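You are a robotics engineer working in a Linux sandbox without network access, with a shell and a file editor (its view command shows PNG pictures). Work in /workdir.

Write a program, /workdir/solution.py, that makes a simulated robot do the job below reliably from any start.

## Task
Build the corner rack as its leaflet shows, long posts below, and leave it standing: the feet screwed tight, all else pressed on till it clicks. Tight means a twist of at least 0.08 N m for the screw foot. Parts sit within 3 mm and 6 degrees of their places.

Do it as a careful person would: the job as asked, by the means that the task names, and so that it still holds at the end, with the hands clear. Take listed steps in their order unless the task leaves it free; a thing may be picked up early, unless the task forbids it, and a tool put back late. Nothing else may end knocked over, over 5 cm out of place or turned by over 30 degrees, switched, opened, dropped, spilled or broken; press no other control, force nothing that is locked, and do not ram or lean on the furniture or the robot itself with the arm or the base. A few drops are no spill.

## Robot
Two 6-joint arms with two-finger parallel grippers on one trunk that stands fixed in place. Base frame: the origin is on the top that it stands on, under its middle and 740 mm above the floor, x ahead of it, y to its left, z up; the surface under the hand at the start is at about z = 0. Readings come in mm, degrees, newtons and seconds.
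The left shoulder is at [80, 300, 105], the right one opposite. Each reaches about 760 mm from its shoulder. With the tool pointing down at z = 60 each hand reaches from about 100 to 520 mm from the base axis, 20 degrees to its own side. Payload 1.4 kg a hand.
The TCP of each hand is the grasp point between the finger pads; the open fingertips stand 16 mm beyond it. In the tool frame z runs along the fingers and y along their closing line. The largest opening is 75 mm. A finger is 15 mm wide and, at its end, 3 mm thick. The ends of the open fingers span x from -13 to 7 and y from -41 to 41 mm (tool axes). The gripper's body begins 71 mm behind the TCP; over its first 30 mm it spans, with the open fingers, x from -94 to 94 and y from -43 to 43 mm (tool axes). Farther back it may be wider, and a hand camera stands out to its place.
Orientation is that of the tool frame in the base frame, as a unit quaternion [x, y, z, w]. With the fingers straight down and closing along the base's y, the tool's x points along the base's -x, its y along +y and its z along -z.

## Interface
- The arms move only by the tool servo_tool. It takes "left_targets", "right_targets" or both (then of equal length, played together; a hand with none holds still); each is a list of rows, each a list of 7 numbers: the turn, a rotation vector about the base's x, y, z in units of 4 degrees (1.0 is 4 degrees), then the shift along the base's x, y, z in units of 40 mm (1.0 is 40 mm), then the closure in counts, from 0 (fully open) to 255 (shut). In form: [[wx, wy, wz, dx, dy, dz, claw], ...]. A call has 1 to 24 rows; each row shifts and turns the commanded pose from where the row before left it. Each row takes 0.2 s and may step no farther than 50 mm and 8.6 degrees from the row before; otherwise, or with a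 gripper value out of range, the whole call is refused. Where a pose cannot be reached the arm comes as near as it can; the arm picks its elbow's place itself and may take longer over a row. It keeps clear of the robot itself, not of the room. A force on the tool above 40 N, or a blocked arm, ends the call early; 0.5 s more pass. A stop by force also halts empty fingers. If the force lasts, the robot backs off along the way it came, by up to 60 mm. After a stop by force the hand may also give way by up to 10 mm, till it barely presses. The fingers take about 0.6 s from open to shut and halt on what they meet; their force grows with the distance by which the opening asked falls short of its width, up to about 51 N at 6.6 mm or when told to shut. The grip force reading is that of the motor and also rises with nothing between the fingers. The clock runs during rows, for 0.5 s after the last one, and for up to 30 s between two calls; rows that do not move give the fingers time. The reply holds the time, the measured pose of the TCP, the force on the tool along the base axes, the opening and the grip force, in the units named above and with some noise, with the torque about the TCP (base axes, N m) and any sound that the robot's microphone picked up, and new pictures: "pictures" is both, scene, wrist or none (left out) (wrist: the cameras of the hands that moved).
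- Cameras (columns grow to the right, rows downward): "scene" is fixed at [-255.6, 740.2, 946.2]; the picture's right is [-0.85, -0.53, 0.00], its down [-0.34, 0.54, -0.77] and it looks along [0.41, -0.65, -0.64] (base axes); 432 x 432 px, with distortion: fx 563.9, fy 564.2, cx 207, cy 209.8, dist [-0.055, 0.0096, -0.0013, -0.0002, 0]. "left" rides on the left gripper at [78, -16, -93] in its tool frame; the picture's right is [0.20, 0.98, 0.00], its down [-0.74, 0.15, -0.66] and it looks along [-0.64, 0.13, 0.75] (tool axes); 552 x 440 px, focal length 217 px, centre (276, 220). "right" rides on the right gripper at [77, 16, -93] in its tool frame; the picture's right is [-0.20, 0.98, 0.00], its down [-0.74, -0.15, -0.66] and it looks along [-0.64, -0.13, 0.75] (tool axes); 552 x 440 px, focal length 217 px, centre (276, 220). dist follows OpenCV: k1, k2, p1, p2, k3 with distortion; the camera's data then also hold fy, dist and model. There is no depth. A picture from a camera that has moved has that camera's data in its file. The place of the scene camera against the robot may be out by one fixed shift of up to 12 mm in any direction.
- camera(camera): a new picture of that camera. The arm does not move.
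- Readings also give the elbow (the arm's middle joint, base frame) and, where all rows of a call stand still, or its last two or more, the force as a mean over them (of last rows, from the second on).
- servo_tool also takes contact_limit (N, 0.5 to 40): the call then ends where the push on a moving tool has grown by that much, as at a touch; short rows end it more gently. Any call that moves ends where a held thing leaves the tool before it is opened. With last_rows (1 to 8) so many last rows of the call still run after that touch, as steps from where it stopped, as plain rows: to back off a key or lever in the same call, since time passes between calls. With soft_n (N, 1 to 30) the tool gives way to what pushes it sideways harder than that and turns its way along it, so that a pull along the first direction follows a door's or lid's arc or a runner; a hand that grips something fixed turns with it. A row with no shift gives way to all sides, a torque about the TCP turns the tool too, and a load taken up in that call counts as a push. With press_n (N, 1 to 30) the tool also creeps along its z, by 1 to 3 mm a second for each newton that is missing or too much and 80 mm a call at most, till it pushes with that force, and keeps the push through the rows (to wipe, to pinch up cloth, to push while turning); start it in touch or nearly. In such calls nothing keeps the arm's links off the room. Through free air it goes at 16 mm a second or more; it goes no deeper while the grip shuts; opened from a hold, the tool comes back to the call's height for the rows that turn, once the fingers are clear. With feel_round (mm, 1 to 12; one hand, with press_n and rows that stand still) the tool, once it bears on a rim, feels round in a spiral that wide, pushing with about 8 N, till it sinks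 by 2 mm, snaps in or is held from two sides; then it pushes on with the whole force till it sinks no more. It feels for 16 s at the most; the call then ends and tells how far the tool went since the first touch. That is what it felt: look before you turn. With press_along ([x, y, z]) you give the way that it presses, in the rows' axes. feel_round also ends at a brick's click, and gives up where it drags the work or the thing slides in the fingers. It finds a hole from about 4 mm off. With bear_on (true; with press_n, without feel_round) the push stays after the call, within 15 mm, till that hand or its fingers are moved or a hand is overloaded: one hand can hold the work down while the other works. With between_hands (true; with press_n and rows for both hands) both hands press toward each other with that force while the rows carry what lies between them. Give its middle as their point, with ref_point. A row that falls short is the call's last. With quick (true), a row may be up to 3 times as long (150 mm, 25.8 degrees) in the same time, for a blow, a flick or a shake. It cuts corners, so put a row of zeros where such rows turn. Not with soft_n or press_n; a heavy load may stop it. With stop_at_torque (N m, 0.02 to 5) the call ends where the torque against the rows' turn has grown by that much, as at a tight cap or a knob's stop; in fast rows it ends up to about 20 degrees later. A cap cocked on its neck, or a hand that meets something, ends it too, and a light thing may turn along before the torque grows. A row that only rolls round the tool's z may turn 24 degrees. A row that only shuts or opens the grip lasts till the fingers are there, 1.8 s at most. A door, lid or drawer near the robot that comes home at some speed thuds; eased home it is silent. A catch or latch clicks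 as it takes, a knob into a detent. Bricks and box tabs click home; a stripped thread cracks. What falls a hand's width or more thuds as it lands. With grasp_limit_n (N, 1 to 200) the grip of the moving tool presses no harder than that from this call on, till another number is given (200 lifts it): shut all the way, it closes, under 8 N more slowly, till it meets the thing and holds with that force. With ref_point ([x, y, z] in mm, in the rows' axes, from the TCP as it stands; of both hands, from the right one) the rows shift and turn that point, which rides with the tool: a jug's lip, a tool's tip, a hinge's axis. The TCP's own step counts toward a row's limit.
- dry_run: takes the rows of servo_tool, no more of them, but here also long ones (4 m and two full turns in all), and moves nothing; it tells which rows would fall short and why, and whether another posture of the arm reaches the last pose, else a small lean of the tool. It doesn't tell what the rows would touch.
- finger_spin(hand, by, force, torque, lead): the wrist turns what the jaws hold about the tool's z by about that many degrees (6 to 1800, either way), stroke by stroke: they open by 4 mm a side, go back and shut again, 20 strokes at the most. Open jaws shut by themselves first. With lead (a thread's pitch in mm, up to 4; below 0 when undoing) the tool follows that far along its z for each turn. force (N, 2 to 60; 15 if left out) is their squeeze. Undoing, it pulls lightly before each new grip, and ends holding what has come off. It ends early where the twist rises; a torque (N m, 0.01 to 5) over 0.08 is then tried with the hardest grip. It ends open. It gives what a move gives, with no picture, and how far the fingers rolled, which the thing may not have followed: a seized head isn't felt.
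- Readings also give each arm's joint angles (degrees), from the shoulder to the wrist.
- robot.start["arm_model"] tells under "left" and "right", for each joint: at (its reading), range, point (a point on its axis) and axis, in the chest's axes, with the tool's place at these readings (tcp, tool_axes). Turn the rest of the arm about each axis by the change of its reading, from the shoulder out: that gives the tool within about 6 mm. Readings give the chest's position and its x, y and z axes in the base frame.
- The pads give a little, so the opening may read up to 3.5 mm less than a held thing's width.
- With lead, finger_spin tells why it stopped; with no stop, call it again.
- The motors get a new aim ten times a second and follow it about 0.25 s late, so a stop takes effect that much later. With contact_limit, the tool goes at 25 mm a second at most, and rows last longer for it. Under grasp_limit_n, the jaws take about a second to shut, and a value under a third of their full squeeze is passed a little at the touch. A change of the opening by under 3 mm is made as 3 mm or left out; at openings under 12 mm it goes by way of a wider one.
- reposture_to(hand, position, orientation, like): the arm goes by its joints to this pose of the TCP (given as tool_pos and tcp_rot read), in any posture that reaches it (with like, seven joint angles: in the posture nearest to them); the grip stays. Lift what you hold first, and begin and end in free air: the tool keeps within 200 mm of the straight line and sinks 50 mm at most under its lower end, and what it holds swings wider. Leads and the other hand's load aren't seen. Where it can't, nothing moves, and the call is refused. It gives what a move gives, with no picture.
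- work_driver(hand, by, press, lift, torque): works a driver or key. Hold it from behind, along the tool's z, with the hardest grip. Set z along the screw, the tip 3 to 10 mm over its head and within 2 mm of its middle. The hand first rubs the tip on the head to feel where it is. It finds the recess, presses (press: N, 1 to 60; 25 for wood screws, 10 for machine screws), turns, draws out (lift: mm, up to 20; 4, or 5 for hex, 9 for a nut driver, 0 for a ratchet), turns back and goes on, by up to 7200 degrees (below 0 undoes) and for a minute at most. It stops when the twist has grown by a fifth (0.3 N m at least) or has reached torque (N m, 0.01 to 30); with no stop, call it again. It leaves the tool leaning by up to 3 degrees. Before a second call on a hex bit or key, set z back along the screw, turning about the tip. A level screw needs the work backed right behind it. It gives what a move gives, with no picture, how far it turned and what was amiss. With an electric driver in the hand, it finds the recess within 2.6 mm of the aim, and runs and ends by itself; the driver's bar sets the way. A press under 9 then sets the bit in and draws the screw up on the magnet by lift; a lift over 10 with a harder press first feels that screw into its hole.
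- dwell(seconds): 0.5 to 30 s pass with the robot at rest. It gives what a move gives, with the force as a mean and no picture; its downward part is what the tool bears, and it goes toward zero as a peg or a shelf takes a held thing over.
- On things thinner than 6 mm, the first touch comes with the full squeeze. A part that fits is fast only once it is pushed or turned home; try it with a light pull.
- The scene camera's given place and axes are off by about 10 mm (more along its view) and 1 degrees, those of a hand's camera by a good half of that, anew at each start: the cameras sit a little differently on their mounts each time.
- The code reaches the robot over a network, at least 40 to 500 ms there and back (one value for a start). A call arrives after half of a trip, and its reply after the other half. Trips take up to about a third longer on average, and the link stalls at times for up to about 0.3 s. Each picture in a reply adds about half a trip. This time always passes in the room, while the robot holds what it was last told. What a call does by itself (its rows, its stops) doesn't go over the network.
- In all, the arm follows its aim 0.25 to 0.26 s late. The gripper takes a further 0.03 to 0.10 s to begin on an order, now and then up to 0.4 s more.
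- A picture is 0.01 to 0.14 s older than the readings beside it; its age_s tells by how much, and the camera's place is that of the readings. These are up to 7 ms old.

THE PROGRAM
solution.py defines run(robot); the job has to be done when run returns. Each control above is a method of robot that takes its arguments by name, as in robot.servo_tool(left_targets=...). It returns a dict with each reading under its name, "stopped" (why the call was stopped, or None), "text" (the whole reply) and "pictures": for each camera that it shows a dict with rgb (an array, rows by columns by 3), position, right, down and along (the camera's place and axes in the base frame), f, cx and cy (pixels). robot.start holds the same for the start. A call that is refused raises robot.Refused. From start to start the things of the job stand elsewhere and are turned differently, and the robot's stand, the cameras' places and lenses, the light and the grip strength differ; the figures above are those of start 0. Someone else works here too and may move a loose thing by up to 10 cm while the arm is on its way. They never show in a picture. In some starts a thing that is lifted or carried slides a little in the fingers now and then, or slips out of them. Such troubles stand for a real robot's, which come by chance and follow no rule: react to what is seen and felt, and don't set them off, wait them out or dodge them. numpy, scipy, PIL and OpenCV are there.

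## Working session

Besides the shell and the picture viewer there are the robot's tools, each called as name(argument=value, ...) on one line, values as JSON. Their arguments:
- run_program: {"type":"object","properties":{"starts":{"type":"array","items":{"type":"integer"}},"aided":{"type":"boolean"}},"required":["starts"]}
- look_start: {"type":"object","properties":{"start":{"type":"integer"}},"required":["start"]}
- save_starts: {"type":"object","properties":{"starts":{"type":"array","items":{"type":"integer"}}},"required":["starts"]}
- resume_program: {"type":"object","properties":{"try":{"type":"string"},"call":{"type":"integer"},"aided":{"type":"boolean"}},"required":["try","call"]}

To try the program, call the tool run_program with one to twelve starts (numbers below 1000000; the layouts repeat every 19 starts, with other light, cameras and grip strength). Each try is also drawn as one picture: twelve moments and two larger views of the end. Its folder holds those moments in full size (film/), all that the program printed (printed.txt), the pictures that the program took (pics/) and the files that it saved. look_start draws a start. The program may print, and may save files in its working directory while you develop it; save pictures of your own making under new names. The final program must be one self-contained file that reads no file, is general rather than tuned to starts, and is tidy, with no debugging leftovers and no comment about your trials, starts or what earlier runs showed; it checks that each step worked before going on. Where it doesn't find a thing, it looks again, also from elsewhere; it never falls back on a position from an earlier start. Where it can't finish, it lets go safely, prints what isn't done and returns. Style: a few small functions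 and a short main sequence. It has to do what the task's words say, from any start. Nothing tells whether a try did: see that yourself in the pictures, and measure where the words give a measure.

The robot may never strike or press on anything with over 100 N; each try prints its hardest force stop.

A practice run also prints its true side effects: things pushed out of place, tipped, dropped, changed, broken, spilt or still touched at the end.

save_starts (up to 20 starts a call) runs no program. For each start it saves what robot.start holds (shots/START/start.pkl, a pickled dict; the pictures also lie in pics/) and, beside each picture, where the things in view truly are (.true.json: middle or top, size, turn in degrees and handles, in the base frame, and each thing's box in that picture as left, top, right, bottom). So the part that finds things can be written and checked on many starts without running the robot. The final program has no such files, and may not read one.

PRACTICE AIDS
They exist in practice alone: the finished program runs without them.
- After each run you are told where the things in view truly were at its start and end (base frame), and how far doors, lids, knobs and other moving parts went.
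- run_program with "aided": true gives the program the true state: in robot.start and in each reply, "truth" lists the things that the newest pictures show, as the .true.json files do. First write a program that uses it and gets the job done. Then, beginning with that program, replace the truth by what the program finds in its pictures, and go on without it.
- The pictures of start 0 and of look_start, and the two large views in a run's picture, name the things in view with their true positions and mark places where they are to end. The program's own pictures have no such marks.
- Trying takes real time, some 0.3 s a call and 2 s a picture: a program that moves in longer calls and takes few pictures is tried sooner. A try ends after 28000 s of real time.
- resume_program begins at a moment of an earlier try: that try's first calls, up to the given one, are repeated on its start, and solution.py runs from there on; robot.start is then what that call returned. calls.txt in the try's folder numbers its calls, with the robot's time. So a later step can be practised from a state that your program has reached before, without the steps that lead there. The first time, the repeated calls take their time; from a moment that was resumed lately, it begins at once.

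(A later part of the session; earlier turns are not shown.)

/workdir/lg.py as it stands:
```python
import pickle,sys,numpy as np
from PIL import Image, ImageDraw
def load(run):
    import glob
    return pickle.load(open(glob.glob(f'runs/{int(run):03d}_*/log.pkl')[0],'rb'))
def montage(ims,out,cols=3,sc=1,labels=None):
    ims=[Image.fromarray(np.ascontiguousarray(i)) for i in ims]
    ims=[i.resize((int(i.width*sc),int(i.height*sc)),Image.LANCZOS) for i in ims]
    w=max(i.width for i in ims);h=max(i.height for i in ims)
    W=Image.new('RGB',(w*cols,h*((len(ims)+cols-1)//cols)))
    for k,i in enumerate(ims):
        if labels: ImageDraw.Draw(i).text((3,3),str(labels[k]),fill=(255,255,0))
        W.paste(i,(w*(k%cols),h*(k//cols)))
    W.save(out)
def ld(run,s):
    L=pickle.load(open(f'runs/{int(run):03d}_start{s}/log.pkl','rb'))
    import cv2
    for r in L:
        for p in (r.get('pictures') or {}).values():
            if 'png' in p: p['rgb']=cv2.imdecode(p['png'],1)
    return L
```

```bash
cd /workdir; sed -n 276,410p runs/045_start82/log.txt | cut -c1-260
```

```text
   relocate finial right [ 223.7 -408.9   10.4] [197.6  39.5  10.4] [19.4 20.1]
   measure finial q0.58 h38 [ 0.   0.5  3.8  1.5 -0.2  0. ] err 1,-1,0
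   gripped finial at 27.7 of 28.5 [-0.   0.1  0.2 -0.6  0.6 -0.1]
      down -7.0 [ 0.4 -0.2 -0.   0.3  1.3 -1.1] [-0.4, 2.9, 3.5]
   measure finial q0.43 h29 [ -0.4   0.3 -14.2  -4.5 -10.   -0.1] err 0,-1,-2
   relocate finial left [193.1  29.5  10.4] [272.4  99.8  10.4] [13.3 12.9 14.  12.3 12.  17.2 17.9 15.9 16.5 23.6]
   measure finial q0.48 h29 [-0.2  0.5  0.1 -0.2 -1.  -0. ] err -3,3,-1
   gripped finial at 19.4 of 31.0 [ 0.1 -0.1 -0.2 -0.4 -0.  -0.5]
      down -7.0 [-0.5 -1.2  0.2  3.1 -2.  -0.5] [-1.0, 0.9, 5.1]
   measure finial q0.25 h16 [-0.   0.   0.3 -0.3 -6.1  0. ] err -9,8,0
the finial is not where it was; trying again
   stock finial q0.25 h43 [ -4.7  -4.1  -6.3   3.8 -15.6   0.8]
   seek: lost [] 6
   relocate finial left [281.8  87.4  10.4] [304.3 132.1  10.4] [12.6 13.7 12.4 11.2 13.5 14.8 14.4 14.2 15.1 16.5]
   measure finial q0.79 h46 [ 0.1  0.7 -0.  -0.2 -1.2 -0.1] err 1,0,0
   gripped finial at 20.6 of 22.3 [ 0.1 -0.  -0.  -0.1 -0.1  1.6]
      down -7.0 [-0.1 -0.1 -0.1 -1.5  0.4 -1.8] [0.9, 0.0, 4.8]
   measure finial q0.78 h47 [ 0.1 -0.2  2.3 -1.5  1.4 -0. ] err 1,1,0
== finial left [302.8 133.5  10.4] 6.9 tilt 90
   measure finial q0.87 h54 [-0.2  0.3 -0.9 -0.9 -2.9 -0. ] err -0,-1,0
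   gripped finial at 19.4 of 21.0 [ 0.3 -0.5 -0.2 -0.2 -0.8 -0. ]
   together finial [(0, 'l', 0.93, 28, '2,0,-0'), (1, 'l', 0.6, 193, '-3,2,-1')]
       [ 0.1  4.   0.2 -0.7 -0.1  0.5 -0.4  0.   1.7  1.3  5.2 -0.2  0.   0.   0.   0.   0.   0. ] 1.7
      down 5.0 [-1.6 -0.4 -0.3 -0.9  0.3 12.8] [-0.3, 0.4, 1.5]
      nudge [-0.3  0.1 -0.5 -2.7  0.6  6.5] [-0.5, -1.9, 7.0]
      push 18 False [-0.8 -0.3  0.1  0.2  0.8  6.1] [-0.5, 0.5, 3.2] 28.6
   # 1291 {'stopped': 'stopped in row 16 (left hand): the arm was blocked; the commanded pose', 'left hand out of reach, approached as far as the arm can': "row 15 (row 15: the arm would meet the robot's body; short by 10.0 mm "}
      push 23 False [-0.3  0.2 -0.7 -4.2 -1.4 -0.2] [0.2, 0.5, 0.1] 37.2
   # 1292 {'stopped': 'stopped in row 13 (left hand): the arm was blocked; the commanded pose', 'left hand out of reach, approached as far as the arm can': "row 12 (row 12: the arm would meet the robot's body; short by 11.0 mm "}
      push 31 False [ -0.3   0.3  -4.  -13.7 -11.2  -0.5] [0.1, 3.9, 1.6] 52.1
   together finial [(0, 'l', 0.76, 22, '-0,-0,1'), (1, 'l', 0.78, 215, '2,-1,-5')]
       [-0.1  3.6  0.7 -0.2  0.2 -1.2 -2.8 -2.6 -2.9  5.9  5.9 -3.6  0.   0.   0.   0.   0.   0. ] 11.0
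      down 11.0 [-1.1 -0.4 -0.1 -0.6 -0.5 18.9] [-0.4, 0.0, 4.0]
      nudge [ 1.   1.1 -1.2 -4.2 -7.2 10.4] [0.6, 2.7, 8.1]
   together finial [(0, 'l', 0.4, 6, '-3,7,4'), (1, 'l', 0.74, 257, '2,0,-5')]
the finial is not where it was; trying again
      down -7.0 [ 0.3  1.3 -0.1  0.6 -1.3 -0.7] [0.6, 0.0, 10.4]
   measure finial q0.74 h49 [-0.3  0.4  3.1 -0.3 -1.5 -0.1] err -0,-1,1
   seek: lost [] 9
== finial left [300.6 130.6  11.6] 8.3 tilt 90
   measure finial q0.95 h58 [ 0.2 -0.   1.9  0.  -0.7  0. ] err -0,-0,1
   gripped finial at 19.3 of 21.0 [ 0.  -0.5 -0.3  1.1  0.7  1.6]
   together finial [(0, 'l', 0.7, 16, '1,1,-0'), (1, 'l', 0.88, 297, '1,2,-1')]
       [ 0.2 -1.6 -0.3 -1.6 -0.3  0.  -0.1  0.2  0.2  0.6  1.4  0.1  0.   0.   0.   0.   0.   0. ] 0.8
      down 2.0 [-1.3 -0.1  0.3  1.  -0.6 10. ] [-1.1, -0.3, 1.5]
      nudge [ 0.6  0.4 -0.1 -2.3  0.4 -0.5] [-0.3, -1.7, 7.3]
      push 18 False [-0.4 -0.3  0.4  1.6 -0.   3.7] [0.3, -0.6, 1.1] 27.6
   # 1390 {'stopped': 'stopped in row 12 (left hand): the arm was blocked; the commanded pose', 'left hand out of reach, approached as far as the arm can': "row 11 (row 11: the arm would meet the robot's body; short by 19.0 mm "}
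      push 23 False [-0.4  0.4 -0.7 -3.1 -2.8 -1.7] [2.0, -0.5, 2.9] 36.3
   # 1391 {'stopped': 'stopped in row 12 (left hand): the arm was blocked; the commanded pose', 'left hand out of reach, approached as far as the arm can': "row 11 (row 11: the arm would meet the robot's body; short by 7.0 mm a", 'heard': 'snap'}
      push 31 True [ -0.3   0.2  -0.3  -1.1 -11.8  -2.1] [1.2, 1.6, 2.3] 50.5
MARK 13 call 1398
STEP 14 finial call 1398 t 3172.9
   relocate finial left [512.3 -93.3  10.4] [277.3 105.8  10.4] [ 9.   9.1 10.1  9.1 13.  13.8 13.5 13.1]
   # 1400 {'stopped': 'stopped in row 20 (left hand): the arm was blocked; the commanded pose'}
stopped in row 20 (left hand): the arm was blocked; the commanded pose is now the measured one; trying again
Traceback (most recent call last):
  File "solution.py", line 1447, in fetch
    grasp(scene, arm, part, grip)
    ~~~~~^^^^^^^^^^^^^^^^^^^^^^^^
  File "solution.py", line 1421, in grasp
    travel(scene, arm, arm.model.reading_for(part.pose @ grip.tool @ shift(z=-BACK)))
    ~~~~~~^^^^^^^^^^^^^^^^^^^^^^^^^^^^^^^^^^^^^^^^^^^^^^^^^^^^^^^^^^^^^^^^^^^^^^^^^^^
  File "solution.py", line 1339, in travel
    arm.follow(route(scene, arm, goal))
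    ~~~~~~~~~~^^^^^^^^^^^^^^^^^^^^^^^^^
  File "solution.py", line 938, in follow
    raise Stopped(reply["stopped"])
<run_path>.Stopped: stopped in row 20 (left hand): the arm was blocked; the commanded pose is now the measured one
   seek: lost [] 9
   relocate finial left [513.9 -93.   10.4] [300.9 132.4  10.4] [ 9.9 16.  12.  13.3 12.7 14.7]
   measure finial q0.73 h44 [-0.  -0.  -0.4 -0.6 -4.3  0.1] err 1,-3,-0
   gripped finial at 29.8 of 31.1 [-0.  -0.2 -0.1  0.3 -0.2  2. ]
      down -7.0 [-0.  -0.1 -0.2  0.7 -0.9 -2.7] [1.0, 0.0, 4.9]
   measure finial q0.69 h41 [-0.2  0.5  4.7 -3.   3.3 -0.1] err 1,1,-1
== finial left [297.9 135.7  10.4] 6.2 tilt 80
   measure finial q0.89 h57 [ 0.   0.1  6.4 -0.7 -0.5  0. ] err 0,0,-1
   gripped finial at 19.4 of 21.0 [-0.2 -0.5 -0.1  3.  -1.7  2.2]
   together finial [(0, 'l', 0.96, 27, '0,-3,-0'), (0, 'r', 0.62, 21, '-1,1,-0'), (0, 'r', 0.77, 23, '0,1,0'), (0, 'r', 0.72, 28, '-2,-1,1'), (1, 'l', 0.1, 29, '-247,-242,143'), (1, 'r', 0.2, 73, '-247,-234,157'), (1, 'r', 0.07, 35, '-246,-229,149'), (1, 'r', 
the white tray is not where it was; trying again
      down -7.0 [-0.3 -0.5 -0.1  2.4 -0.  -2.6] [0.3, -1.2, 1.6]
   measure finial q0.89 h56 [-0.1  0.2 -0.2  0.9  4.6  0. ] err 0,-0,-1
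   seek: lost [] 6
== finial left [298.1 139.8  10.4] 7.0 tilt 90
   measure finial q0.84 h51 [ 0.   0.1 -0.4  0.3 -0.3 -0. ] err 0,-0,-1
   gripped finial at 19.6 of 21.0 [-0.2 -0.3  0.3  0.6 -0.4  1.8]
   together finial [(0, 'l', 0.81, 17, '1,-2,1'), (0, 'r', 0.79, 26, '-1,2,0'), (0, 'r', 0.8, 28, '-1,0,-0'), (0, 'r', 0.74, 25, '-0,-2,1'), (1, 'l', 0.14, 35, '-237,-232,136'), (1, 'r', 0.07, 32, '-244,-232,146'), (1, 'r', 0.07, 72, '-245,-236,149'), (1, 'r',
the white tray is not where it was; trying again
      down -7.0 [ 0.1 -0.   0.3  0.4 -1.4 -2.8] [0.4, -0.3, 3.6]
   measure finial q0.87 h54 [-0.2  0.3 -0.   0.6 -0.2 -0. ] err -1,0,0
   seek: lost [] 6
== finial left [301.1 140.4  10.4] 6.4 tilt 80
   measure finial q0.89 h57 [-0.2  0.2  0.4 -2.4 -1.1  0. ] err -1,0,0
   gripped finial at 19.3 of 21.0 [0.1 0.1 0.2 1.  0.9 0.6]
   together finial [(0, 'l', 0.9, 26, '-0,-4,1'), (0, 'r', 0.63, 19, '-1,1,1'), (0, 'r', 0.7, 21, '-1,-0,-1'), (0, 'r', 0.57, 20, '-1,-2,1'), (1, 'l', 0.08, 26, '-236,-224,138'), (1, 'r', 0.18, 70, '-236,-230,149'), (1, 'r', 0.07, 64, '-238,-226,153'), (1, 'r'
the white tray is not where it was; trying again
      down -7.0 [-0.1 -0.   0.4  2.3 -1.2 -1.8] [-1.3, 0.6, 2.9]
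   measure finial q0.79 h49 [-0.1  0.3  0.5  5.9 -4.4 -0. ] err 1,1,-1
   seek: lost [] 9
== finial left [304.6 134.9  10.4] 8.7 tilt 72
   measure finial q0.94 h59 [-0.3  0.4 -0.7 -1.3 -1.1  0. ] err -1,-0,-1
   # 1650 {'the left forearm leant on something, up to 4 N': ''}
   # 1651 {'the left forearm leant on something, up to 5 N': ''}
   # 1652 {'the left forearm leant on something, up to 6 N': ''}
   # 1653 {'the left forearm leant on something, up to 6 N': ''}
   # 1654 {'the left forearm leant on something, up to 11 N': ''}
   # 1655 {'the left forearm leant on something, up to 11 N': ''}
   # 1656 {'the left forearm leant on something, up to 12 N': ''}
   # 1657 {'the left forearm leant on something, up to 11 N': ''}
   # 1658 {'the left forearm leant on something, up to 11 N': ''}
   # 1659 {'the left forearm leant on something, up to 11 N': ''}
the finial is not met where it was seen; trying again
   # 1660 {'the left forearm leant on something, up to 11 N': ''}
   seek: lost [] 9
== finial left [307.  130.4  10.4] 5.2 tilt 80
   measure finial q0.91 h58 [-0.4  0.4  0.5 -0.4 -2.1 -0. ] err 1,-1,-1
   gripped finial at 19.3 of 21.0 [ 0.1 -0.3  0.1 -0.1  0.5  1. ]
   together finial [(0, 'l', 0.87, 26, '-0,-3,1'), (0, 'r', 0.71, 25, '-4,2,1'), (0, 'r', 0.72, 21, '0,-1,-0'), (0, 'r', 0.62, 21, '-4,-2,1'), (1, 'l', 0.13, 45, '-246,-222,155'), (1, 'r', 0.09, 46, '-243,-227,149'), (1, 'r', 0.26, 69, '-244,-229,145'), (1, 'r
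the white tray is not where it was; trying again
      down -7.0 [-0.1  0.2 -0.   0.9  0.3 -2.2] [-0.1, 0.5, 2.3]
   measure finial q0.92 h57 [-0.2  0.2 -0.3  0.6  1.8  0. ] err 0,1,0
   seek: lost [] 6
== finial left [306.7 129.4  10.4] 6.4 tilt 72
   measure finial q0.94 h58 [-0.3  0.5 -1.  -1.1 -0.7  0. ] err -0,-0,0
   # 1742 {'the left forearm leant on something, up to 8 N': ''}
   # 1743 {'the left forearm leant on something, up to 8 N': ''}
   # 1744 {'the left forearm leant on something, up to 7 N': ''}
   gripped finial at 19.4 of 21.0 [-0.1  0.5 -0.1 -3.1 -0.2  0. ]
   together finial [(0, 'l', 0.79, 26, '-1,-2,1'), (0, 'r', 0.87, 27, '-2,3,-0'), (0, 'r', 0.69, 22, '-2,0,-0'), (0, 'r', 0.68, 26, '0,1,-1'), (1, 'l', 0.08, 33, '-262,-235,142'), (1, 'r', 0.05, 41, '-260,-229,147'), (1, 'r', 0.08, 95, '-267,-224,152'), (1, 'r
the white tray is not where it was; trying again
Traceback (most recent call last):
  File "solution.py", line 2284, in run
    try: experiment(robot)
         ~~~~~~~~~~^^^^^^^
  File "solution.py", line 2329, in experiment
```

View /workdir/runs/045_start82/film.png

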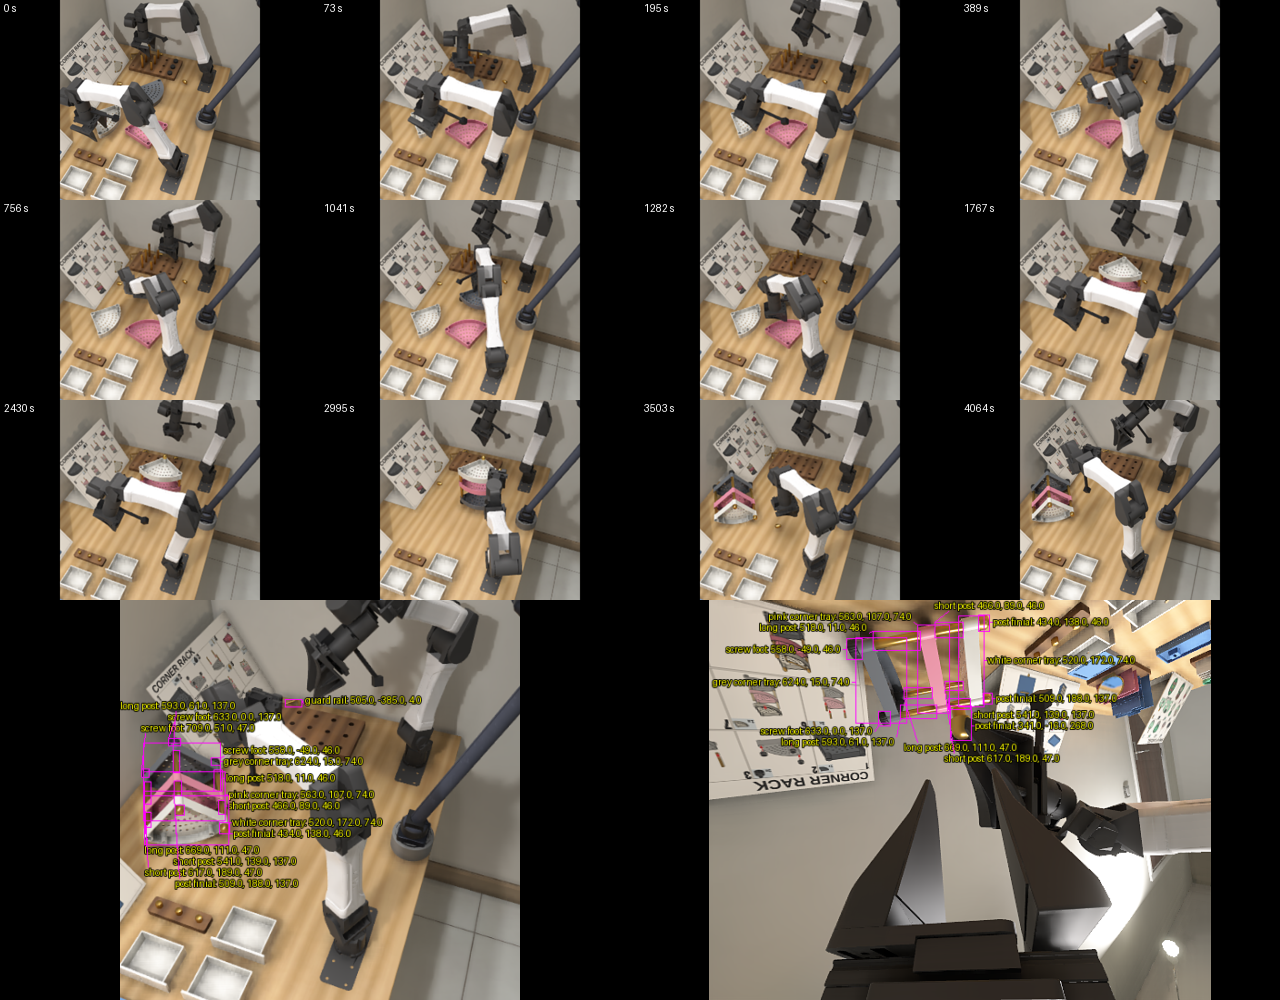

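```bash
cd /workdir; cat m6.py; python3 m6.py 45 82 1386 1403 l; cat src/f_arm.py
```

```text
from off import *
import sys
run,start,lo,hi=map(int,sys.argv[1:5]); L=ld(run,start); who=sys.argv[5] if len(sys.argv)>5 else 'lr'
for k in range(lo,min(hi,len(L))):
    r=L[k]
    if 'left_tool_pos' not in r: print(k,r['call']); continue
    o=[]
    for n in ('left','right'):
        if n[0] in who: o+=[n[0].upper(),np.array(r[n+'_tool_pos']),'F',np.array(r[n+'_ft_force']),'q',np.array(r[n+'_joint angles']).round(0)[1:].astype(int),r[n+'_gripper_width']]
    print(k,''.join(x[0]+str(len(v)) for x,v in r['kw'].items() if 'targets' in x),*o,(r.get('stopped') or '')[:40],r.get('heard') or '')
1386 l3 L [145.1 -30.1 268.5] F [-1.1 -0.3  1.5] q [-40   0 145 -18 104   4] 19.4  
1387 l24 L [142.4 -30.3 259.8] F [-0.5  0.7  5.6] q [-40   0 146 -16 104   5] 19.4  
1388 l4 L [141.9 -30.1 258.4] F [-0.3 -1.7  7.3] q [-40   0 146 -16 104   5] 19.3  
1389 l21 L [143.5 -30.1 261.9] F [ 0.3 -0.6  1.1] q [-40   0 145 -16 105   4] 19.4  
1390 l24 L [140.5 -32.7 260.3] F [ 2.  -0.5  2.9] q [-40   0 146 -17 104   5] 19.4 stopped in row 12 (left hand): the arm w 
1391 l24 L [139.4 -44.4 258.3] F [1.2 1.6 2.3] q [-36   0 145 -20 104   5] 19.4 stopped in row 12 (left hand): the arm w snap
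1392 l2 L [139.3 -44.1 260.1] F [ 2.  -1.2 -0.4] q [-37   0 145 -21 104   5] 19.4  
1393 l3 L [136.8 -42.9 256.8] F [ 0.1 -0.4  0.8] q [-37   0 145 -19 104   5] 35.5  
1394 l5 L [124.3 -12.9 254.6] F [ 1.4 -1.9  1.3] q [-46   0 148 -12 107   6] 35.5  
1395 l3 L [121.9 -12.2 254.1] F [ 0.7 -0.7  1.2] q [-46   0 148 -12 108   6] 35.5  
1396 l3 L [121.9 -12.2 254.1] F [ 1.4 -0.7  1. ] q [-46   0 148 -12 108   6] 35.5  
1397 l5 L [109.1  21.5 245.8] F [ 1.6 -0.8  0.9] q [-56   0 149  -1 112   7] 35.5  
1398 l19 L [303.2 301.6 188.2] F [-0.9 -0.5 -2.2] q [-12   0 100  73  87   0] 35.5  
1399 l3 L [302.7 302.6 189.3] F [-2.4 -0.1 -1. ] q [-12   0 100  74  87   0] 39.5  
1400 l20 L [616.6  66.1 210.5] F [1.2 0.9 4.9] q [ 42   0  43  42  98 -36] 38.8 stopped in row 20 (left hand): the arm w 
1401 l15 L [310.6 284.2 185.5] F [ 1.6 -1.1  1.4] q [-15   0 105  67  84   4] 38.5  
1402 r8 L [310.5 284.2 185.4] F [ 0.8 -0.3  2.3] q [-15   0 105  67  84   4] 38.5  


# ---------------------------------------------------------------- driving the arms

BASES = {"left": np.array([60.0, 300.0, 0.0]), "right": np.array([60.0, -300.0, 0.0])}
GIVE = np.degrees(1 / np.array([80.0, 80, 80, 10, 10, 10]))  # degrees off its aim at which a joint gives one N m
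PLAY = np.array([1.0, 1.5, 2.0, 4.0, 3.5, 3.0])  # most degrees by which a load and friction hold a joint off its aim
ROW_UNITS, ROW_TURN, QUICK_TURN, ROW_SHIFT = np.array([4, 4, 4, 40, 40, 40]), 7.0, 16.0, 30.0


class Stopped(Trouble):
    """The robot ended a move early."""


class Link:
    """The robot's controls, keeping the newest readings and whether a click was heard."""

    def __init__(self, robot):
        self.robot, self.state, self.clicked = robot, robot.start, False
        self.arms = [Arm(self, name) for name in BASES]

    def call(self, control, **arguments):
        try:
            self.state = getattr(self.robot, control)(**arguments)
        except self.robot.Refused as refusal:
            raise Trouble(f"the robot refused {control}: {refusal}") from refusal
        self.clicked |= "snap" in str(self.state.get("heard"))
        return self.state


class Arm:
    """One arm. Poses given to it are true poses; it works out the readings that belong to them."""

    def __init__(self, link, name):
        self.link, self.name, self.base, self.claw, self.table_tone = link, name, BASES[name], 0, None
        self.aim, picture = self.reading, link.state["pictures"][name]
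        camera = pose(np.transpose([picture[k] for k in ("right", "down", "along")]), picture["position"])
        self.model = Calibration(self.base, self.reading, inv(self.read_pose) @ camera)

    def read(self, key):
        return self.link.state[f"{self.name}_{key}"]

    @property
    def read_pose(self):
        return pose(Rotation.from_quat(self.read("tcp_rot")).as_matrix(), self.read("tool_pos"))

    @property
    def reading(self):
        return joints_for(self.base, self.read_pose)

    @property
    def pose(self):
        return self.model.true_pose(self.reading)

    @property
    def opening(self):
        return self.read("gripper_width")

    @property
    def other(self):
        return next(arm for arm in self.link.arms if arm is not self)

    def body(self, readings, opening):
        """The arm's shapes and their poses, from the upper arm to the fingers."""
        *frames, side, tool = self.model.true_links(readings)
        hand = [(SIDE_MOTOR, side), (GRIP_MOTOR, tool), (CAMERAS[self.name], tool), (PALM, tool)]
        return [*zip(LINKS, frames), *hand, *fingers_at(tool, opening)]

    def look(self):
        return Shot(self, self.link.robot.camera(camera=self.name)["pictures"][self.name]["rgb"])

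    def follow(self, aims, pace=ROW_SHIFT, rest=1, **options):
        """Commands these joint readings one after another, by at most `pace` mm a row, then rests."""
        path = [self.aim]
        for aim in aims:
            path += list(joint_line(path[-1], np.clip(aim, JOINT_LOW, JOINT_HIGH), pace, QUICK_TURN if "quick" in options else ROW_TURN)[1:])
        poses = links(self.base, path + path[-1:] * rest)[-1]
        poses[:, :3, 3] = poses[:, :3, 3].round(1)  # the robot rounds its commands like this
        rows = [[*map(float, step / ROW_UNITS), self.claw] for step in gap(poses[1:], poses[:-1])]
        for first in range(0, len(rows), 24):
            reply = self.link.call("servo_tool", **{f"{self.name}_targets": rows[first:first + 24]}, **options)
            if reply["stopped"]:
                self.aim, self.other.aim = self.reading, self.other.reading
                raise Stopped(reply["stopped"])
            short = re.search(r"out of reach.*?row (\d+).*", reply["text"])
            if short:
                self.aim = path[min(first + int(short[1]), len(path) - 1)]
                raise Stopped(short[0])
        self.aim = path[-1]

    @property
    def lead(self):
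        """By how much weight and friction hold the joints off their aims."""
        return np.clip(self.aim - self.reading, -PLAY, PLAY)

    def glide(self, T, pace=10.0):
        """Moves the tool from where it truly is along a straight line, by at most `pace` mm a row."""
        start = self.pose
        step = gap(T, start)
        count = int(max(norm(step[:3]) / (pace / 2), norm(step[3:]) / pace)) + 1
        self.follow(self.model.reading_for(np.array([nudge(start, step * (k + 1) / count) for k in range(count)])) + self.lead)

    def settle(self, T, within=0.8, about=(0, 0, 0), tries=6):
        """Brings the tool to a pose and takes out what the joints' friction leaves over at a point of it. Returns the miss."""
        for tries_left in range(tries, -1, -1):
            miss = norm((gap(T, self.pose, about) * [1, 1, 1, 1, 1, 0.5]).reshape(2, 3)).max()
            if miss < within or not tries_left:
                return miss
            self.glide(T, np.clip(miss / 3, 3, 10))

    def strain(self, T, force, point=(0, 0, 0)):
        """How far beyond their readings the soft joints must aim for a point of the tool at poses T to push with a force."""
        readings = self.model.reading_for(T)[..., None, :] + np.eye(7, 6, -1) * 0.01
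        work = spot(self.model.true_pose(readings), point) @ force / 1000
        return (GIVE + SAG) * (work[..., 1:] - work[..., :1]) / np.radians(0.01)

    def leaning(self, T, force, point=(0, 0, 0)):
        return self.model.reading_for(T) + self.strain(T, force, point)

    def open_to(self, width):
        claw = claw_for(width)
        if claw != self.claw:
            self.claw = claw
            self.follow([], rest=3, grasp_limit_n=200)

    def grip(self, newtons=200):
        self.claw = 255
        self.follow([], rest=6, grasp_limit_n=newtons)


def claw_for(width):
    return int(round(255 * (1 - min(width, OPEN) / OPEN)))


def joint_line(start, goal, pace, degrees=ROW_TURN):
    """Readings between two postures, close enough together to be rows."""
    poses = links((0, 0, 0), np.linspace(start, goal, 21))[-1]
    steps = gap(poses[1:], poses[:-1]) * 20
    return np.linspace(start, goal, int(max(norm(steps[:, :3]).max() / degrees, norm(steps[:, 3:]).max() / pace)) + 2)


# Survey views as distance and heading from the arm's base, height, tilt, roll and side tilt.
SURVEY = {
    "right": [(420, 18, 180, 22), (430, -4, 180, 22), (330, -6, 165, 9), (230, -8, 160, 4), (150, -8, 150, 6),
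              (170, 25, 150, 3), (190, 55, 145, 0), (300, 10, 165, 8), (300, 45, 145, 2), (390, 40, 150, 15),
              (330, 35, 135, 5, 60), (330, 35, 135, 5, -60), (330, 35, 135, 10, 0, 25), (330, 35, 135, 10, 0, -25),
              (400, 32, 135, 35), (270, 30, 140, 0, 30), (270, 30, 140, 0, -30), (340, 62, 140, 5), (420, 58, 150, 20)],
    "left": [(420, -25, 150, 18), (320, -35, 145, 3), (200, -50, 145, 0), (290, -65, 145, 0), (400, -50, 150, 15),
             (270, -45, 130, 0, 60), (270, -45, 130, 0, -60), (270, -45, 130, 5, 0, 25), (270, -45, 130, 5, 0, -25),
             (330, -45, 130, 35)]}
RAISED, PARKED = (337, 0, 165, 10), (250, 0, 200, 20)


def polar(arm, distance, toward, z, *angles):
    """The readings for a tool pose given as in SURVEY."""
    return arm.model.reading_for(tool_at(arm.base + arc(distance, z, [toward])[0], toward, *angles))


def survey(arm):
    """Pictures of the table from above; the arm ends parked."""
    shots = []
    for view in SURVEY[arm.name]:
        arm.follow([polar(arm, *view)])
        shots.append(arm.look())
    arm.follow([polar(arm, *PARKED)])
    arm.table_tone = table_tone(shots)
    return shots
```

```bash
cd /workdir; grep -c "robot's body" runs/0[2-4]*/log.txt | grep -v ":0"; grep -n "site" runs/045_*/log.txt | cut -c1-200; grep -n "STEP\|trying again\|leant\|push out\|relocate\|body" runs/045_start90/log.txt | cut -c1-220 | sed -n '/STEP 13/,$p'
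```

```text
runs/032_start0/log.txt:6
runs/032_start1/log.txt:1
runs/032_start25/log.txt:2
runs/038_start58/log.txt:3
runs/045_start82/log.txt:4
runs/045_start90/log.txt:22
runs/045_start78/log.txt:53:   site 420 -80 60 16.8 [6.5 1.  1.  1.  1.  2.6 1.3 0.9 0.8 0.8]
runs/045_start79/log.txt:51:   site 320 -140 210 23.9 [6.9 2.5 2.5 2.5 2.5 3.  1.6 0.8 0.9 0.8]
runs/045_start82/log.txt:68:   site 260 -60 90 22.9 [5.5 2.6 2.6 2.7 2.7 2.  2.1 0.8 0.9 0.9]
runs/045_start85/log.txt:69:   site 400 -40 195 25.0 [7.3 2.4 2.4 2.4 2.5 4.  1.4 0.8 0.8 0.9]
runs/045_start89/log.txt:53:   site 400 -60 165 26.6 [7.7 2.5 2.5 2.6 2.6 4.8 1.4 0.8 0.8 0.9]
runs/045_start90/log.txt:51:   site 320 -140 165 26.6 [6.7 2.9 3.  3.  3.2 3.7 1.5 0.8 0.9 0.9]
runs/045_start91/log.txt:72:   site 380 -140 180 26.8 [6.5 2.5 2.6 2.6 2.7 5.  2.4 0.8 0.9 0.9]
runs/045_start93/log.txt:55:   site 420 -120 150 23.3 [6.6 2.6 2.6 2.7 2.8 2.1 1.3 0.9 0.8 0.8]
175:STEP 13 finial call 783 t 1607.8
176:   relocate finial left [303.8 114.1  10.4] [181.5 -12.7  10.4] [ 8.7  9.3 10.7 10.4  7.6  8.9 11.4  9.6  9.5 11.3]
190:STEP 14 finial call 845 t 1757.9
191:   push out finial [ 283.3 -539.8   10.4] -5 True [ 0.1  1.  -0. ] [ 1.1 -6.9 13.1] [ 0.1 -0.6 -0.8] 6
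195:   push out finial [ 290.1 -513.5   10.4] -1 True [-0. -1.  0.] [ 2.7 -0.1 12. ] [ 0.  -0.5 -0.9] 7
200:   push out finial [ 288.6 -516.8   10.4] 1 False [-34.9  -2.4   0. ] [27.6 -4.1  1.2] [ 0.5 -0.3 -0.8] 11
213:   push out finial [ 289.  -551.4   10.4] 3 False [-34.9   2.4   0. ] [26.6  3.1 -1.9] [ 0.1 -0.5 -0.9] 11
226:   push out finial [ 251.3 -547.6   10.4] -6 True [ 0.1  1.  -0. ] [ 4.5  0.7 13.6] [ 0.2 -0.5 -0.8] 2
230:   push out finial [ 251.9 -550.4   10.4] -2 False [-19.6   4.2   0. ] [29.6  1.5  1.6] [ 0.3 -0.5 -0.8] 8
240:   push out finial [ 231.  -549.9   10.4] 2 True [-0.  1. -0.] [ 3.5  0.6 14.1] [ 0.2 -0.7 -0.7] 2
244:   push out finial [ 233.4 -552.3   10.4] 4 False [-20.    1.4   0. ] [27.   4.  -0.5] [ 0.2 -0.5 -0.8] 8
254:   push out finial [ 205.8 -550.8   10.4] 4 False [-34.2   7.3   0. ] [25.6  2.7  0.4] [ 0.1 -0.6 -0.8] 11
267:   push out finial [ 178.6 -552.4   10.4] 0 False [19.8  2.8  0. ] [-25.9   3.7   1.8] [ 0.5 -0.5 -0.7] 8
276:   # 1191 {'right hand out of reach, approached as far as the arm can': "row 5 (row 5: the arm would meet the robot's body; short by 3.0 mm and"}
277:out of reach, approached as far as the arm can: row 5 (row 5: the arm would meet the robot's body; short by 3.0 mm and 0.0 degrees); trying again
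289:<run_path>.Stopped: out of reach, approached as far as the arm can: row 5 (row 5: the arm would meet the robot's body; short by 3.0 mm and 0.0 degrees)
290:   # 1192 {'right hand out of reach, approached as far as the arm can': "row 1 (row 1: the arm would meet the robot's body; short by 25.0 mm an"}
291:out of reach, approached as far as the arm can: row 1 (row 1: the arm would meet the robot's body; short by 25.0 mm and 4.0 degrees); trying again
304:<run_path>.Stopped: out of reach, approached as far as the arm can: row 1 (row 1: the arm would meet the robot's body; short by 25.0 mm and 4.0 degrees)
305:   # 1193 {'right hand out of reach, approached as far as the arm can': "row 1 (row 1: the arm would meet the robot's body; short by 28.0 mm an"}
306:out of reach, approached as far as the arm can: row 1 (row 1: the arm would meet the robot's body; short by 28.0 mm and 4.0 degrees); trying again
319:<run_path>.Stopped: out of reach, approached as far as the arm can: row 1 (row 1: the arm would meet the robot's body; short by 28.0 mm and 4.0 degrees)
320:   # 1194 {'right hand out of reach, approached as far as the arm can': "row 1 (row 1: the arm would meet the robot's body; short by 28.0 mm an"}
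321:out of reach, approached as far as the arm can: row 1 (row 1: the arm would meet the robot's body; short by 28.0 mm and 4.0 degrees); trying again
334:<run_path>.Stopped: out of reach, approached as far as the arm can: row 1 (row 1: the arm would meet the robot's body; short by 28.0 mm and 4.0 degrees)
335:   # 1195 {'right hand out of reach, approached as far as the arm can': "row 1 (row 1: the arm would meet the robot's body; short by 28.0 mm an"}
336:out of reach, approached as far as the arm can: row 1 (row 1: the arm would meet the robot's body; short by 28.0 mm and 4.0 degrees); trying again
349:<run_path>.Stopped: out of reach, approached as far as the arm can: row 1 (row 1: the arm would meet the robot's body; short by 28.0 mm and 4.0 degrees)
350:   # 1196 {'right hand out of reach, approached as far as the arm can': "row 1 (row 1: the arm would meet the robot's body; short by 27.0 mm an"}
351:out of reach, approached as far as the arm can: row 1 (row 1: the arm would meet the robot's body; short by 27.0 mm and 3.0 degrees); trying again
364:<run_path>.Stopped: out of reach, approached as far as the arm can: row 1 (row 1: the arm would meet the robot's body; short by 27.0 mm and 3.0 degrees)
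365:   # 1197 {'right hand out of reach, approached as far as the arm can': "row 1 (row 1: the arm would meet the robot's body; short by 28.0 mm an"}
366:out of reach, approached as far as the arm can: row 1 (row 1: the arm would meet the robot's body; short by 28.0 mm and 3.0 degrees); trying again
379:<run_path>.Stopped: out of reach, approached as far as the arm can: row 1 (row 1: the arm would meet the robot's body; short by 28.0 mm and 3.0 degrees)
385:    print('STEP',k,step[0],'call',len(robot.log)-1,'t',x.link.state['time']); persist(sc,*step[1:]); x.mark(k)
406:<run_path>.Stopped: out of reach, approached as far as the arm can: row 1 (row 1: the arm would meet the robot's body; short by 28.0 mm and 3.0 degrees)
```

```bash
cd /workdir; grep -n "STEP\|trying again\|leant\|push out\|relocate\|body\|seek" runs/045_start91/log.txt | cut -c1-220 | sed -n '/STEP 13/,$p'; cat src/a_geo.py | sed -n 60,140p; cat off.py
```

```text
195:STEP 13 finial call 859 t 1989.1
196:   relocate finial right [ 170.3 -355.8   10.4] [ 331.8 -296.1   10.4] [18.9 20.6 21.3 17.8 22. ]
210:STEP 14 finial call 920 t 2132.3
211:   push out finial [ 191.3 -538.2   10.4] 52 True [-0.8  0.6 -0. ] [ 4.  -5.6 15.4] [-0.1 -0.7 -0.7] 7
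214:   seek: lost ['finial'] 9
215:   seek: lost ['finial'] 18
216:   seek: lost ['finial'] 24
217:   seek: lost ['finial'] 30
218:   seek: lost ['finial'] 36
219:the finial is nowhere to be seen; trying again
220:   seek: lost ['finial'] 9
221:   seek: lost ['finial'] 18
222:   seek: lost ['finial'] 27
223:   seek: lost ['finial'] 36
224:   seek: lost ['finial'] 42
225:the finial is nowhere to be seen; trying again
226:   seek: lost ['finial'] 9
227:   seek: lost ['finial'] 18
228:   seek: lost ['finial'] 24
229:   seek: lost ['finial'] 30
230:   seek: lost ['finial'] 36
231:the finial is nowhere to be seen; trying again
232:   seek: lost ['finial'] 9
233:   seek: lost ['finial'] 18
234:   seek: lost [] 24
235:   relocate finial left [374.2 174.5  36.7] [281.5 130.5  10.5] [10.1  8.6 10.3  8.4  8.1 15.3 19.2 10.7 13.  10.7]
237:the finial is not where it was; trying again
239:   seek: lost ['finial'] 9
240:   seek: lost ['finial'] 15
241:   seek: lost ['finial'] 21
242:   seek: lost ['finial'] 24
243:   seek: lost ['finial'] 30
244:the finial is nowhere to be seen; trying again
245:   seek: lost ['finial'] 9
246:   seek: lost ['finial'] 18
247:   seek: lost ['finial'] 24
248:   seek: lost ['finial'] 30
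249:   seek: lost ['finial'] 36
250:the finial is nowhere to be seen; trying again
251:   seek: lost ['finial'] 9
252:   seek: lost ['finial'] 15
253:   seek: lost ['finial'] 21
254:   seek: lost ['finial'] 27
255:   seek: lost ['finial'] 33
256:the finial is nowhere to be seen; trying again
262:    print('STEP',k,step[0],'call',len(robot.log)-1,'t',x.link.state['time']); persist(sc,*step[1:]); x.mark(k)
270:    seek(scene, shots)
272:  File "solution.py", line 1685, in seek

def spot(T, point):
    return place(T, [point])[..., 0, :]


def nudge(T, step, about=(0, 0, 0)):
    """T turned (degrees) about its own point and shifted, both along the base axes."""
    c = spot(T, about)
    return pose(Rotation.from_rotvec(step[:3], degrees=True).as_matrix(), c + step[3:]) @ shift(*-c) @ T


def gap(A, B, about=(0, 0, 0)):
    """The step that nudges B onto A."""
    w = Rotation.from_matrix((A @ inv(B))[..., :3, :3]).as_rotvec(degrees=True)
    return np.concatenate([w, spot(A, about) - spot(B, about)], -1)


def norm(v):
    return np.linalg.norm(v, axis=-1)


def unit(v):
    return v / (norm(v)[..., None] + 1e-12)


def heading(v):
    return np.degrees(np.arctan2(v[..., 1], v[..., 0]))


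def lean(T):
    """Degrees between a pose's z axis and the vertical."""
    return np.degrees(np.arccos(np.clip(T[..., 2, 2], -1, 1)))


def grid(*ranges):
    return [g.ravel() for g in np.meshgrid(*ranges, indexing="ij")]


# ---------------------------------------------------------------- arm kinematics
# Joints: swing, shoulder, elbow, wrist pitch, wrist side, roll.

UPPER_ARM, FOREARM, ELBOW_KINK, WRIST = 264.0, 252.2, 13.77, 74.0
SHOULDER, TCP_FROM_WRIST = (20.0, 0.0, 105.0), np.array([44.0, 0.0, 166.3])
JOINT_LOW = np.array([-120.0, -88, 25, -88, -88, -118])
JOINT_HIGH = np.array([120.0, 118, 175, 88, 88, 118])


def links(base, q):
    """Poses of the shoulder, elbow, pitch joint, side joint and tool."""
    q = np.moveaxis(np.asarray(q, float), -1, 0)
    shoulder = shift(*base) @ turn(2, q[0]) @ shift(*SHOULDER) @ turn(1, q[1])
    elbow = shoulder @ shift(z=UPPER_ARM) @ turn(1, q[2] - ELBOW_KINK)
    pitch = elbow @ shift(z=FOREARM) @ turn(1, q[3] + ELBOW_KINK)
    side = pitch @ shift(z=WRIST) @ turn(0, q[4])
    return shoulder, elbow, pitch, side, side @ turn(2, q[5]) @ shift(*TCP_FROM_WRIST)


def joints_for(base, T):
    """Joint angles for tool poses; where the arm is too short, the elbow comes out beyond its limit."""
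    wrist = spot(T, -TCP_FROM_WRIST) - base
    swing = heading(wrist)
    R = (turn(2, -swing) @ T)[..., :3, :3]
    pitch = np.arctan2(R[..., 0, 2], R[..., 2, 2]) % (2 * np.pi)
    side, roll = np.arcsin(np.clip(-R[..., 1, 2], -1, 1)), np.arctan2(R[..., 1, 0], R[..., 1, 1])
    out = norm(wrist[..., :2]) - SHOULDER[0] - WRIST * np.sin(pitch)
    up = wrist[..., 2] - SHOULDER[2] - WRIST * np.cos(pitch)
    cosine = (out ** 2 + up ** 2 - UPPER_ARM ** 2 - FOREARM ** 2) / (2 * UPPER_ARM * FOREARM)
    bend = np.arccos(np.clip(cosine, -1, 1))
    upper = np.arctan2(out, up) - np.arctan2(FOREARM * np.sin(bend), UPPER_ARM + FOREARM * np.cos(bend))
    elbow = bend + np.radians(ELBOW_KINK)
    return np.degrees(np.stack([np.radians(swing), upper, elbow, pitch - upper - elbow, side, roll], -1))


def joint_room(q):
    """Degrees left to the nearest joint limit."""
    return np.minimum(q - JOINT_LOW, JOINT_HIGH - q).min(-1)


def tool_at(point, toward, tilt=0.0, roll=0.0, side=0.0):
    """Tool pose: straight down, then tilted so that the fingers point along the heading `toward`."""
    return shift(*point) @ turn(2, toward) @ turn(1, 180 - np.asarray(tilt)) @ turn(0, side) @ turn(2, roll)
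"""offline helpers: rebuild arms/shots from a logged run"""
import os,pickle,time,numpy as np,cv2
from lib import *
from lg import *
np.set_printoptions(precision=1,suppress=True,linewidth=200)
class FR:
    def __init__(s,L): s.start=L[0]
def shots_of(L,upto=None,link=None,arms=None):
    if link is None:
        link=Link(FR(L)); arms=link.arms
    out=[]
    for k,r in enumerate(L[:upto]):
        if 'left_tool_pos' in r: link.state=r
        if k:
            for a in arms:
                p=(r.get('pictures') or {}).get(a.name)
                if p is not None:
                    s=Shot(a,p['rgb']); s.k=k; s.truth=r.get('truth'); out.append(s)
    return link,arms,out
def truth_of(L,upto=None):
    T={}
    for r in L[:upto]:
        for t in r.get('truth') or []:
            T.setdefault((t['name'],tuple(t['centre'])),t)
    return list(T.values())
def setup(run,start,n=29):
    L=ld(run,start); link,arms,shots=shots_of(L)
    S=[[s for s in shots if s.arm is a][:len(SURVEY[a.name])] if run>9 else [s for s in shots if s.arm is a] for a in arms]
    for a,ss in zip(arms,S): a.table_tone=table_tone(ss)
    f=f'cache/{run}_{start}.pkl'
    if not os.path.exists(f):
        sightings=[Sighting(n,s,f) for ss in S for s in ss for n,f in trays_in(s).items()]
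        trays=calibrate(arms,sightings,[fingertip_pixels(ss) for ss in S])
        pickle.dump(([a.model.errors for a in arms],trays),open(f,'wb'))
    errs,trays=pickle.load(open(f,'rb'))
    for a,e in zip(arms,errs): a.model=a.model.with_errors(e)
    for s in shots: s.locate()
    return L,arms,S,shots,trays
def draw(shot,items,sc=2,crop=None,flip=True):
    im=cv2.resize(shot.rgb,None,fx=sc,fy=sc,interpolation=cv2.INTER_CUBIC)
    for pts,col in items:
        for p in (np.asarray(pts).reshape(-1,2)+.5)*sc-.5:
            if 0<=p[0]<im.shape[1]-1 and 0<=p[1]<im.shape[0]-1: im[int(round(p[1])),int(round(p[0]))]=col
    if crop is not None:
        c,h=crop; im=np.pad(im,((h*sc,h*sc),(h*sc,h*sc),(0,0))); x,y=(np.clip(c,0,[551,439])*sc).astype(int); im=im[y:y+2*h*sc,x:x+2*h*sc]
    return im[::-1,::-1] if flip else im
SETS=(0,2,4,6,8,11,12,14,16,17)
def true_block(tr):
    f=np.array([t['centre'] for t in tr if 'foot' in t['name']]); yaw=[t['yaw'] for t in tr if 'foot' in t['name']][0]+90
    return shift(*f.mean(0)[:2])@turn(2,yaw)@shift(105)
def offline_scene(st,run=9):
    L,arms,S,shots,trays=setup(run,st); sc=Scene(arms); sc.fixtures=find_fixtures(S[0]+S[1],trays); link=arms[0].link
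    link.state=dict(link.state)
    for a in arms: put(a,polar(a,*PARKED))
    return sc,arms,trays,S,L
def put(a,q):
    T=links(a.base,q)[-1]; a.link.state[a.name+'_tool_pos']=T[:3,3]; a.link.state[a.name+'_tcp_rot']=Rotation.from_matrix(T[:3,:3]).as_quat(); a.aim=q
def from_state(run,start,tag):
    import lib
    L=ld(run,start)
    if 'left' not in (L[0].get('pictures') or {}) or 'left_tool_pos' not in L[0]: L[0]=pickle.load(open('shots/0/start.pkl','rb'))
    link=Link(FR(L)); link.state=dict(link.state)
    st=pickle.load(open(f'runs/{run:03d}_start{start}/state_{tag}.pkl','rb'))
    src=open('dev.py').read(); ns=dict(vars(lib)); exec(src[src.index('def restore'):],ns)
    sc=ns['restore'](link,st)
    for a in link.arms: put(a,a.aim)
    return sc,link.arms,L
def stock(start):
    import lib
    link=Link(FR([pickle.load(open(f'shots/{start}/start.pkl','rb'))])); link.state=dict(link.state)
    st=pickle.load(open(f'cache/stock_{start}.pkl','rb'))
    src=open('dev.py').read(); ns=dict(vars(lib)); exec(src[src.index('def restore'):],ns)
    sc=ns['restore'](link,st)
    for a in link.arms: put(a,polar(a,*PARKED))
    return sc,*link.arms
def stocked(): return sorted(int(f[6:-4]) for f in os.listdir('cache') if f.startswith('stock_'))
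def replay(run,start,tag,ks):
    """scene as at a mark, and shots of given calls"""
    sc,arms,L=from_state(run,start,tag); link=arms[0].link; out=[]
    for k in ks:
        link.state=next(L[j] for j in range(k,0,-1) if 'left_tool_pos' in L[j]); n=L[k]['kw']['camera']
        s=Shot([a for a in arms if a.name==n][0],L[k]['pictures'][n]['rgb']); s.truth=L[k].get('truth'); s.k=k; s.state=link.state; out.append(s)
    return sc,out,L
def overlay(s,shape,T,col=(0,255,0)):
    p,n=(sharp_edges if shape.tint is None else outline)(s,shape,T,[]); return s.project(place(T,p)),col
```

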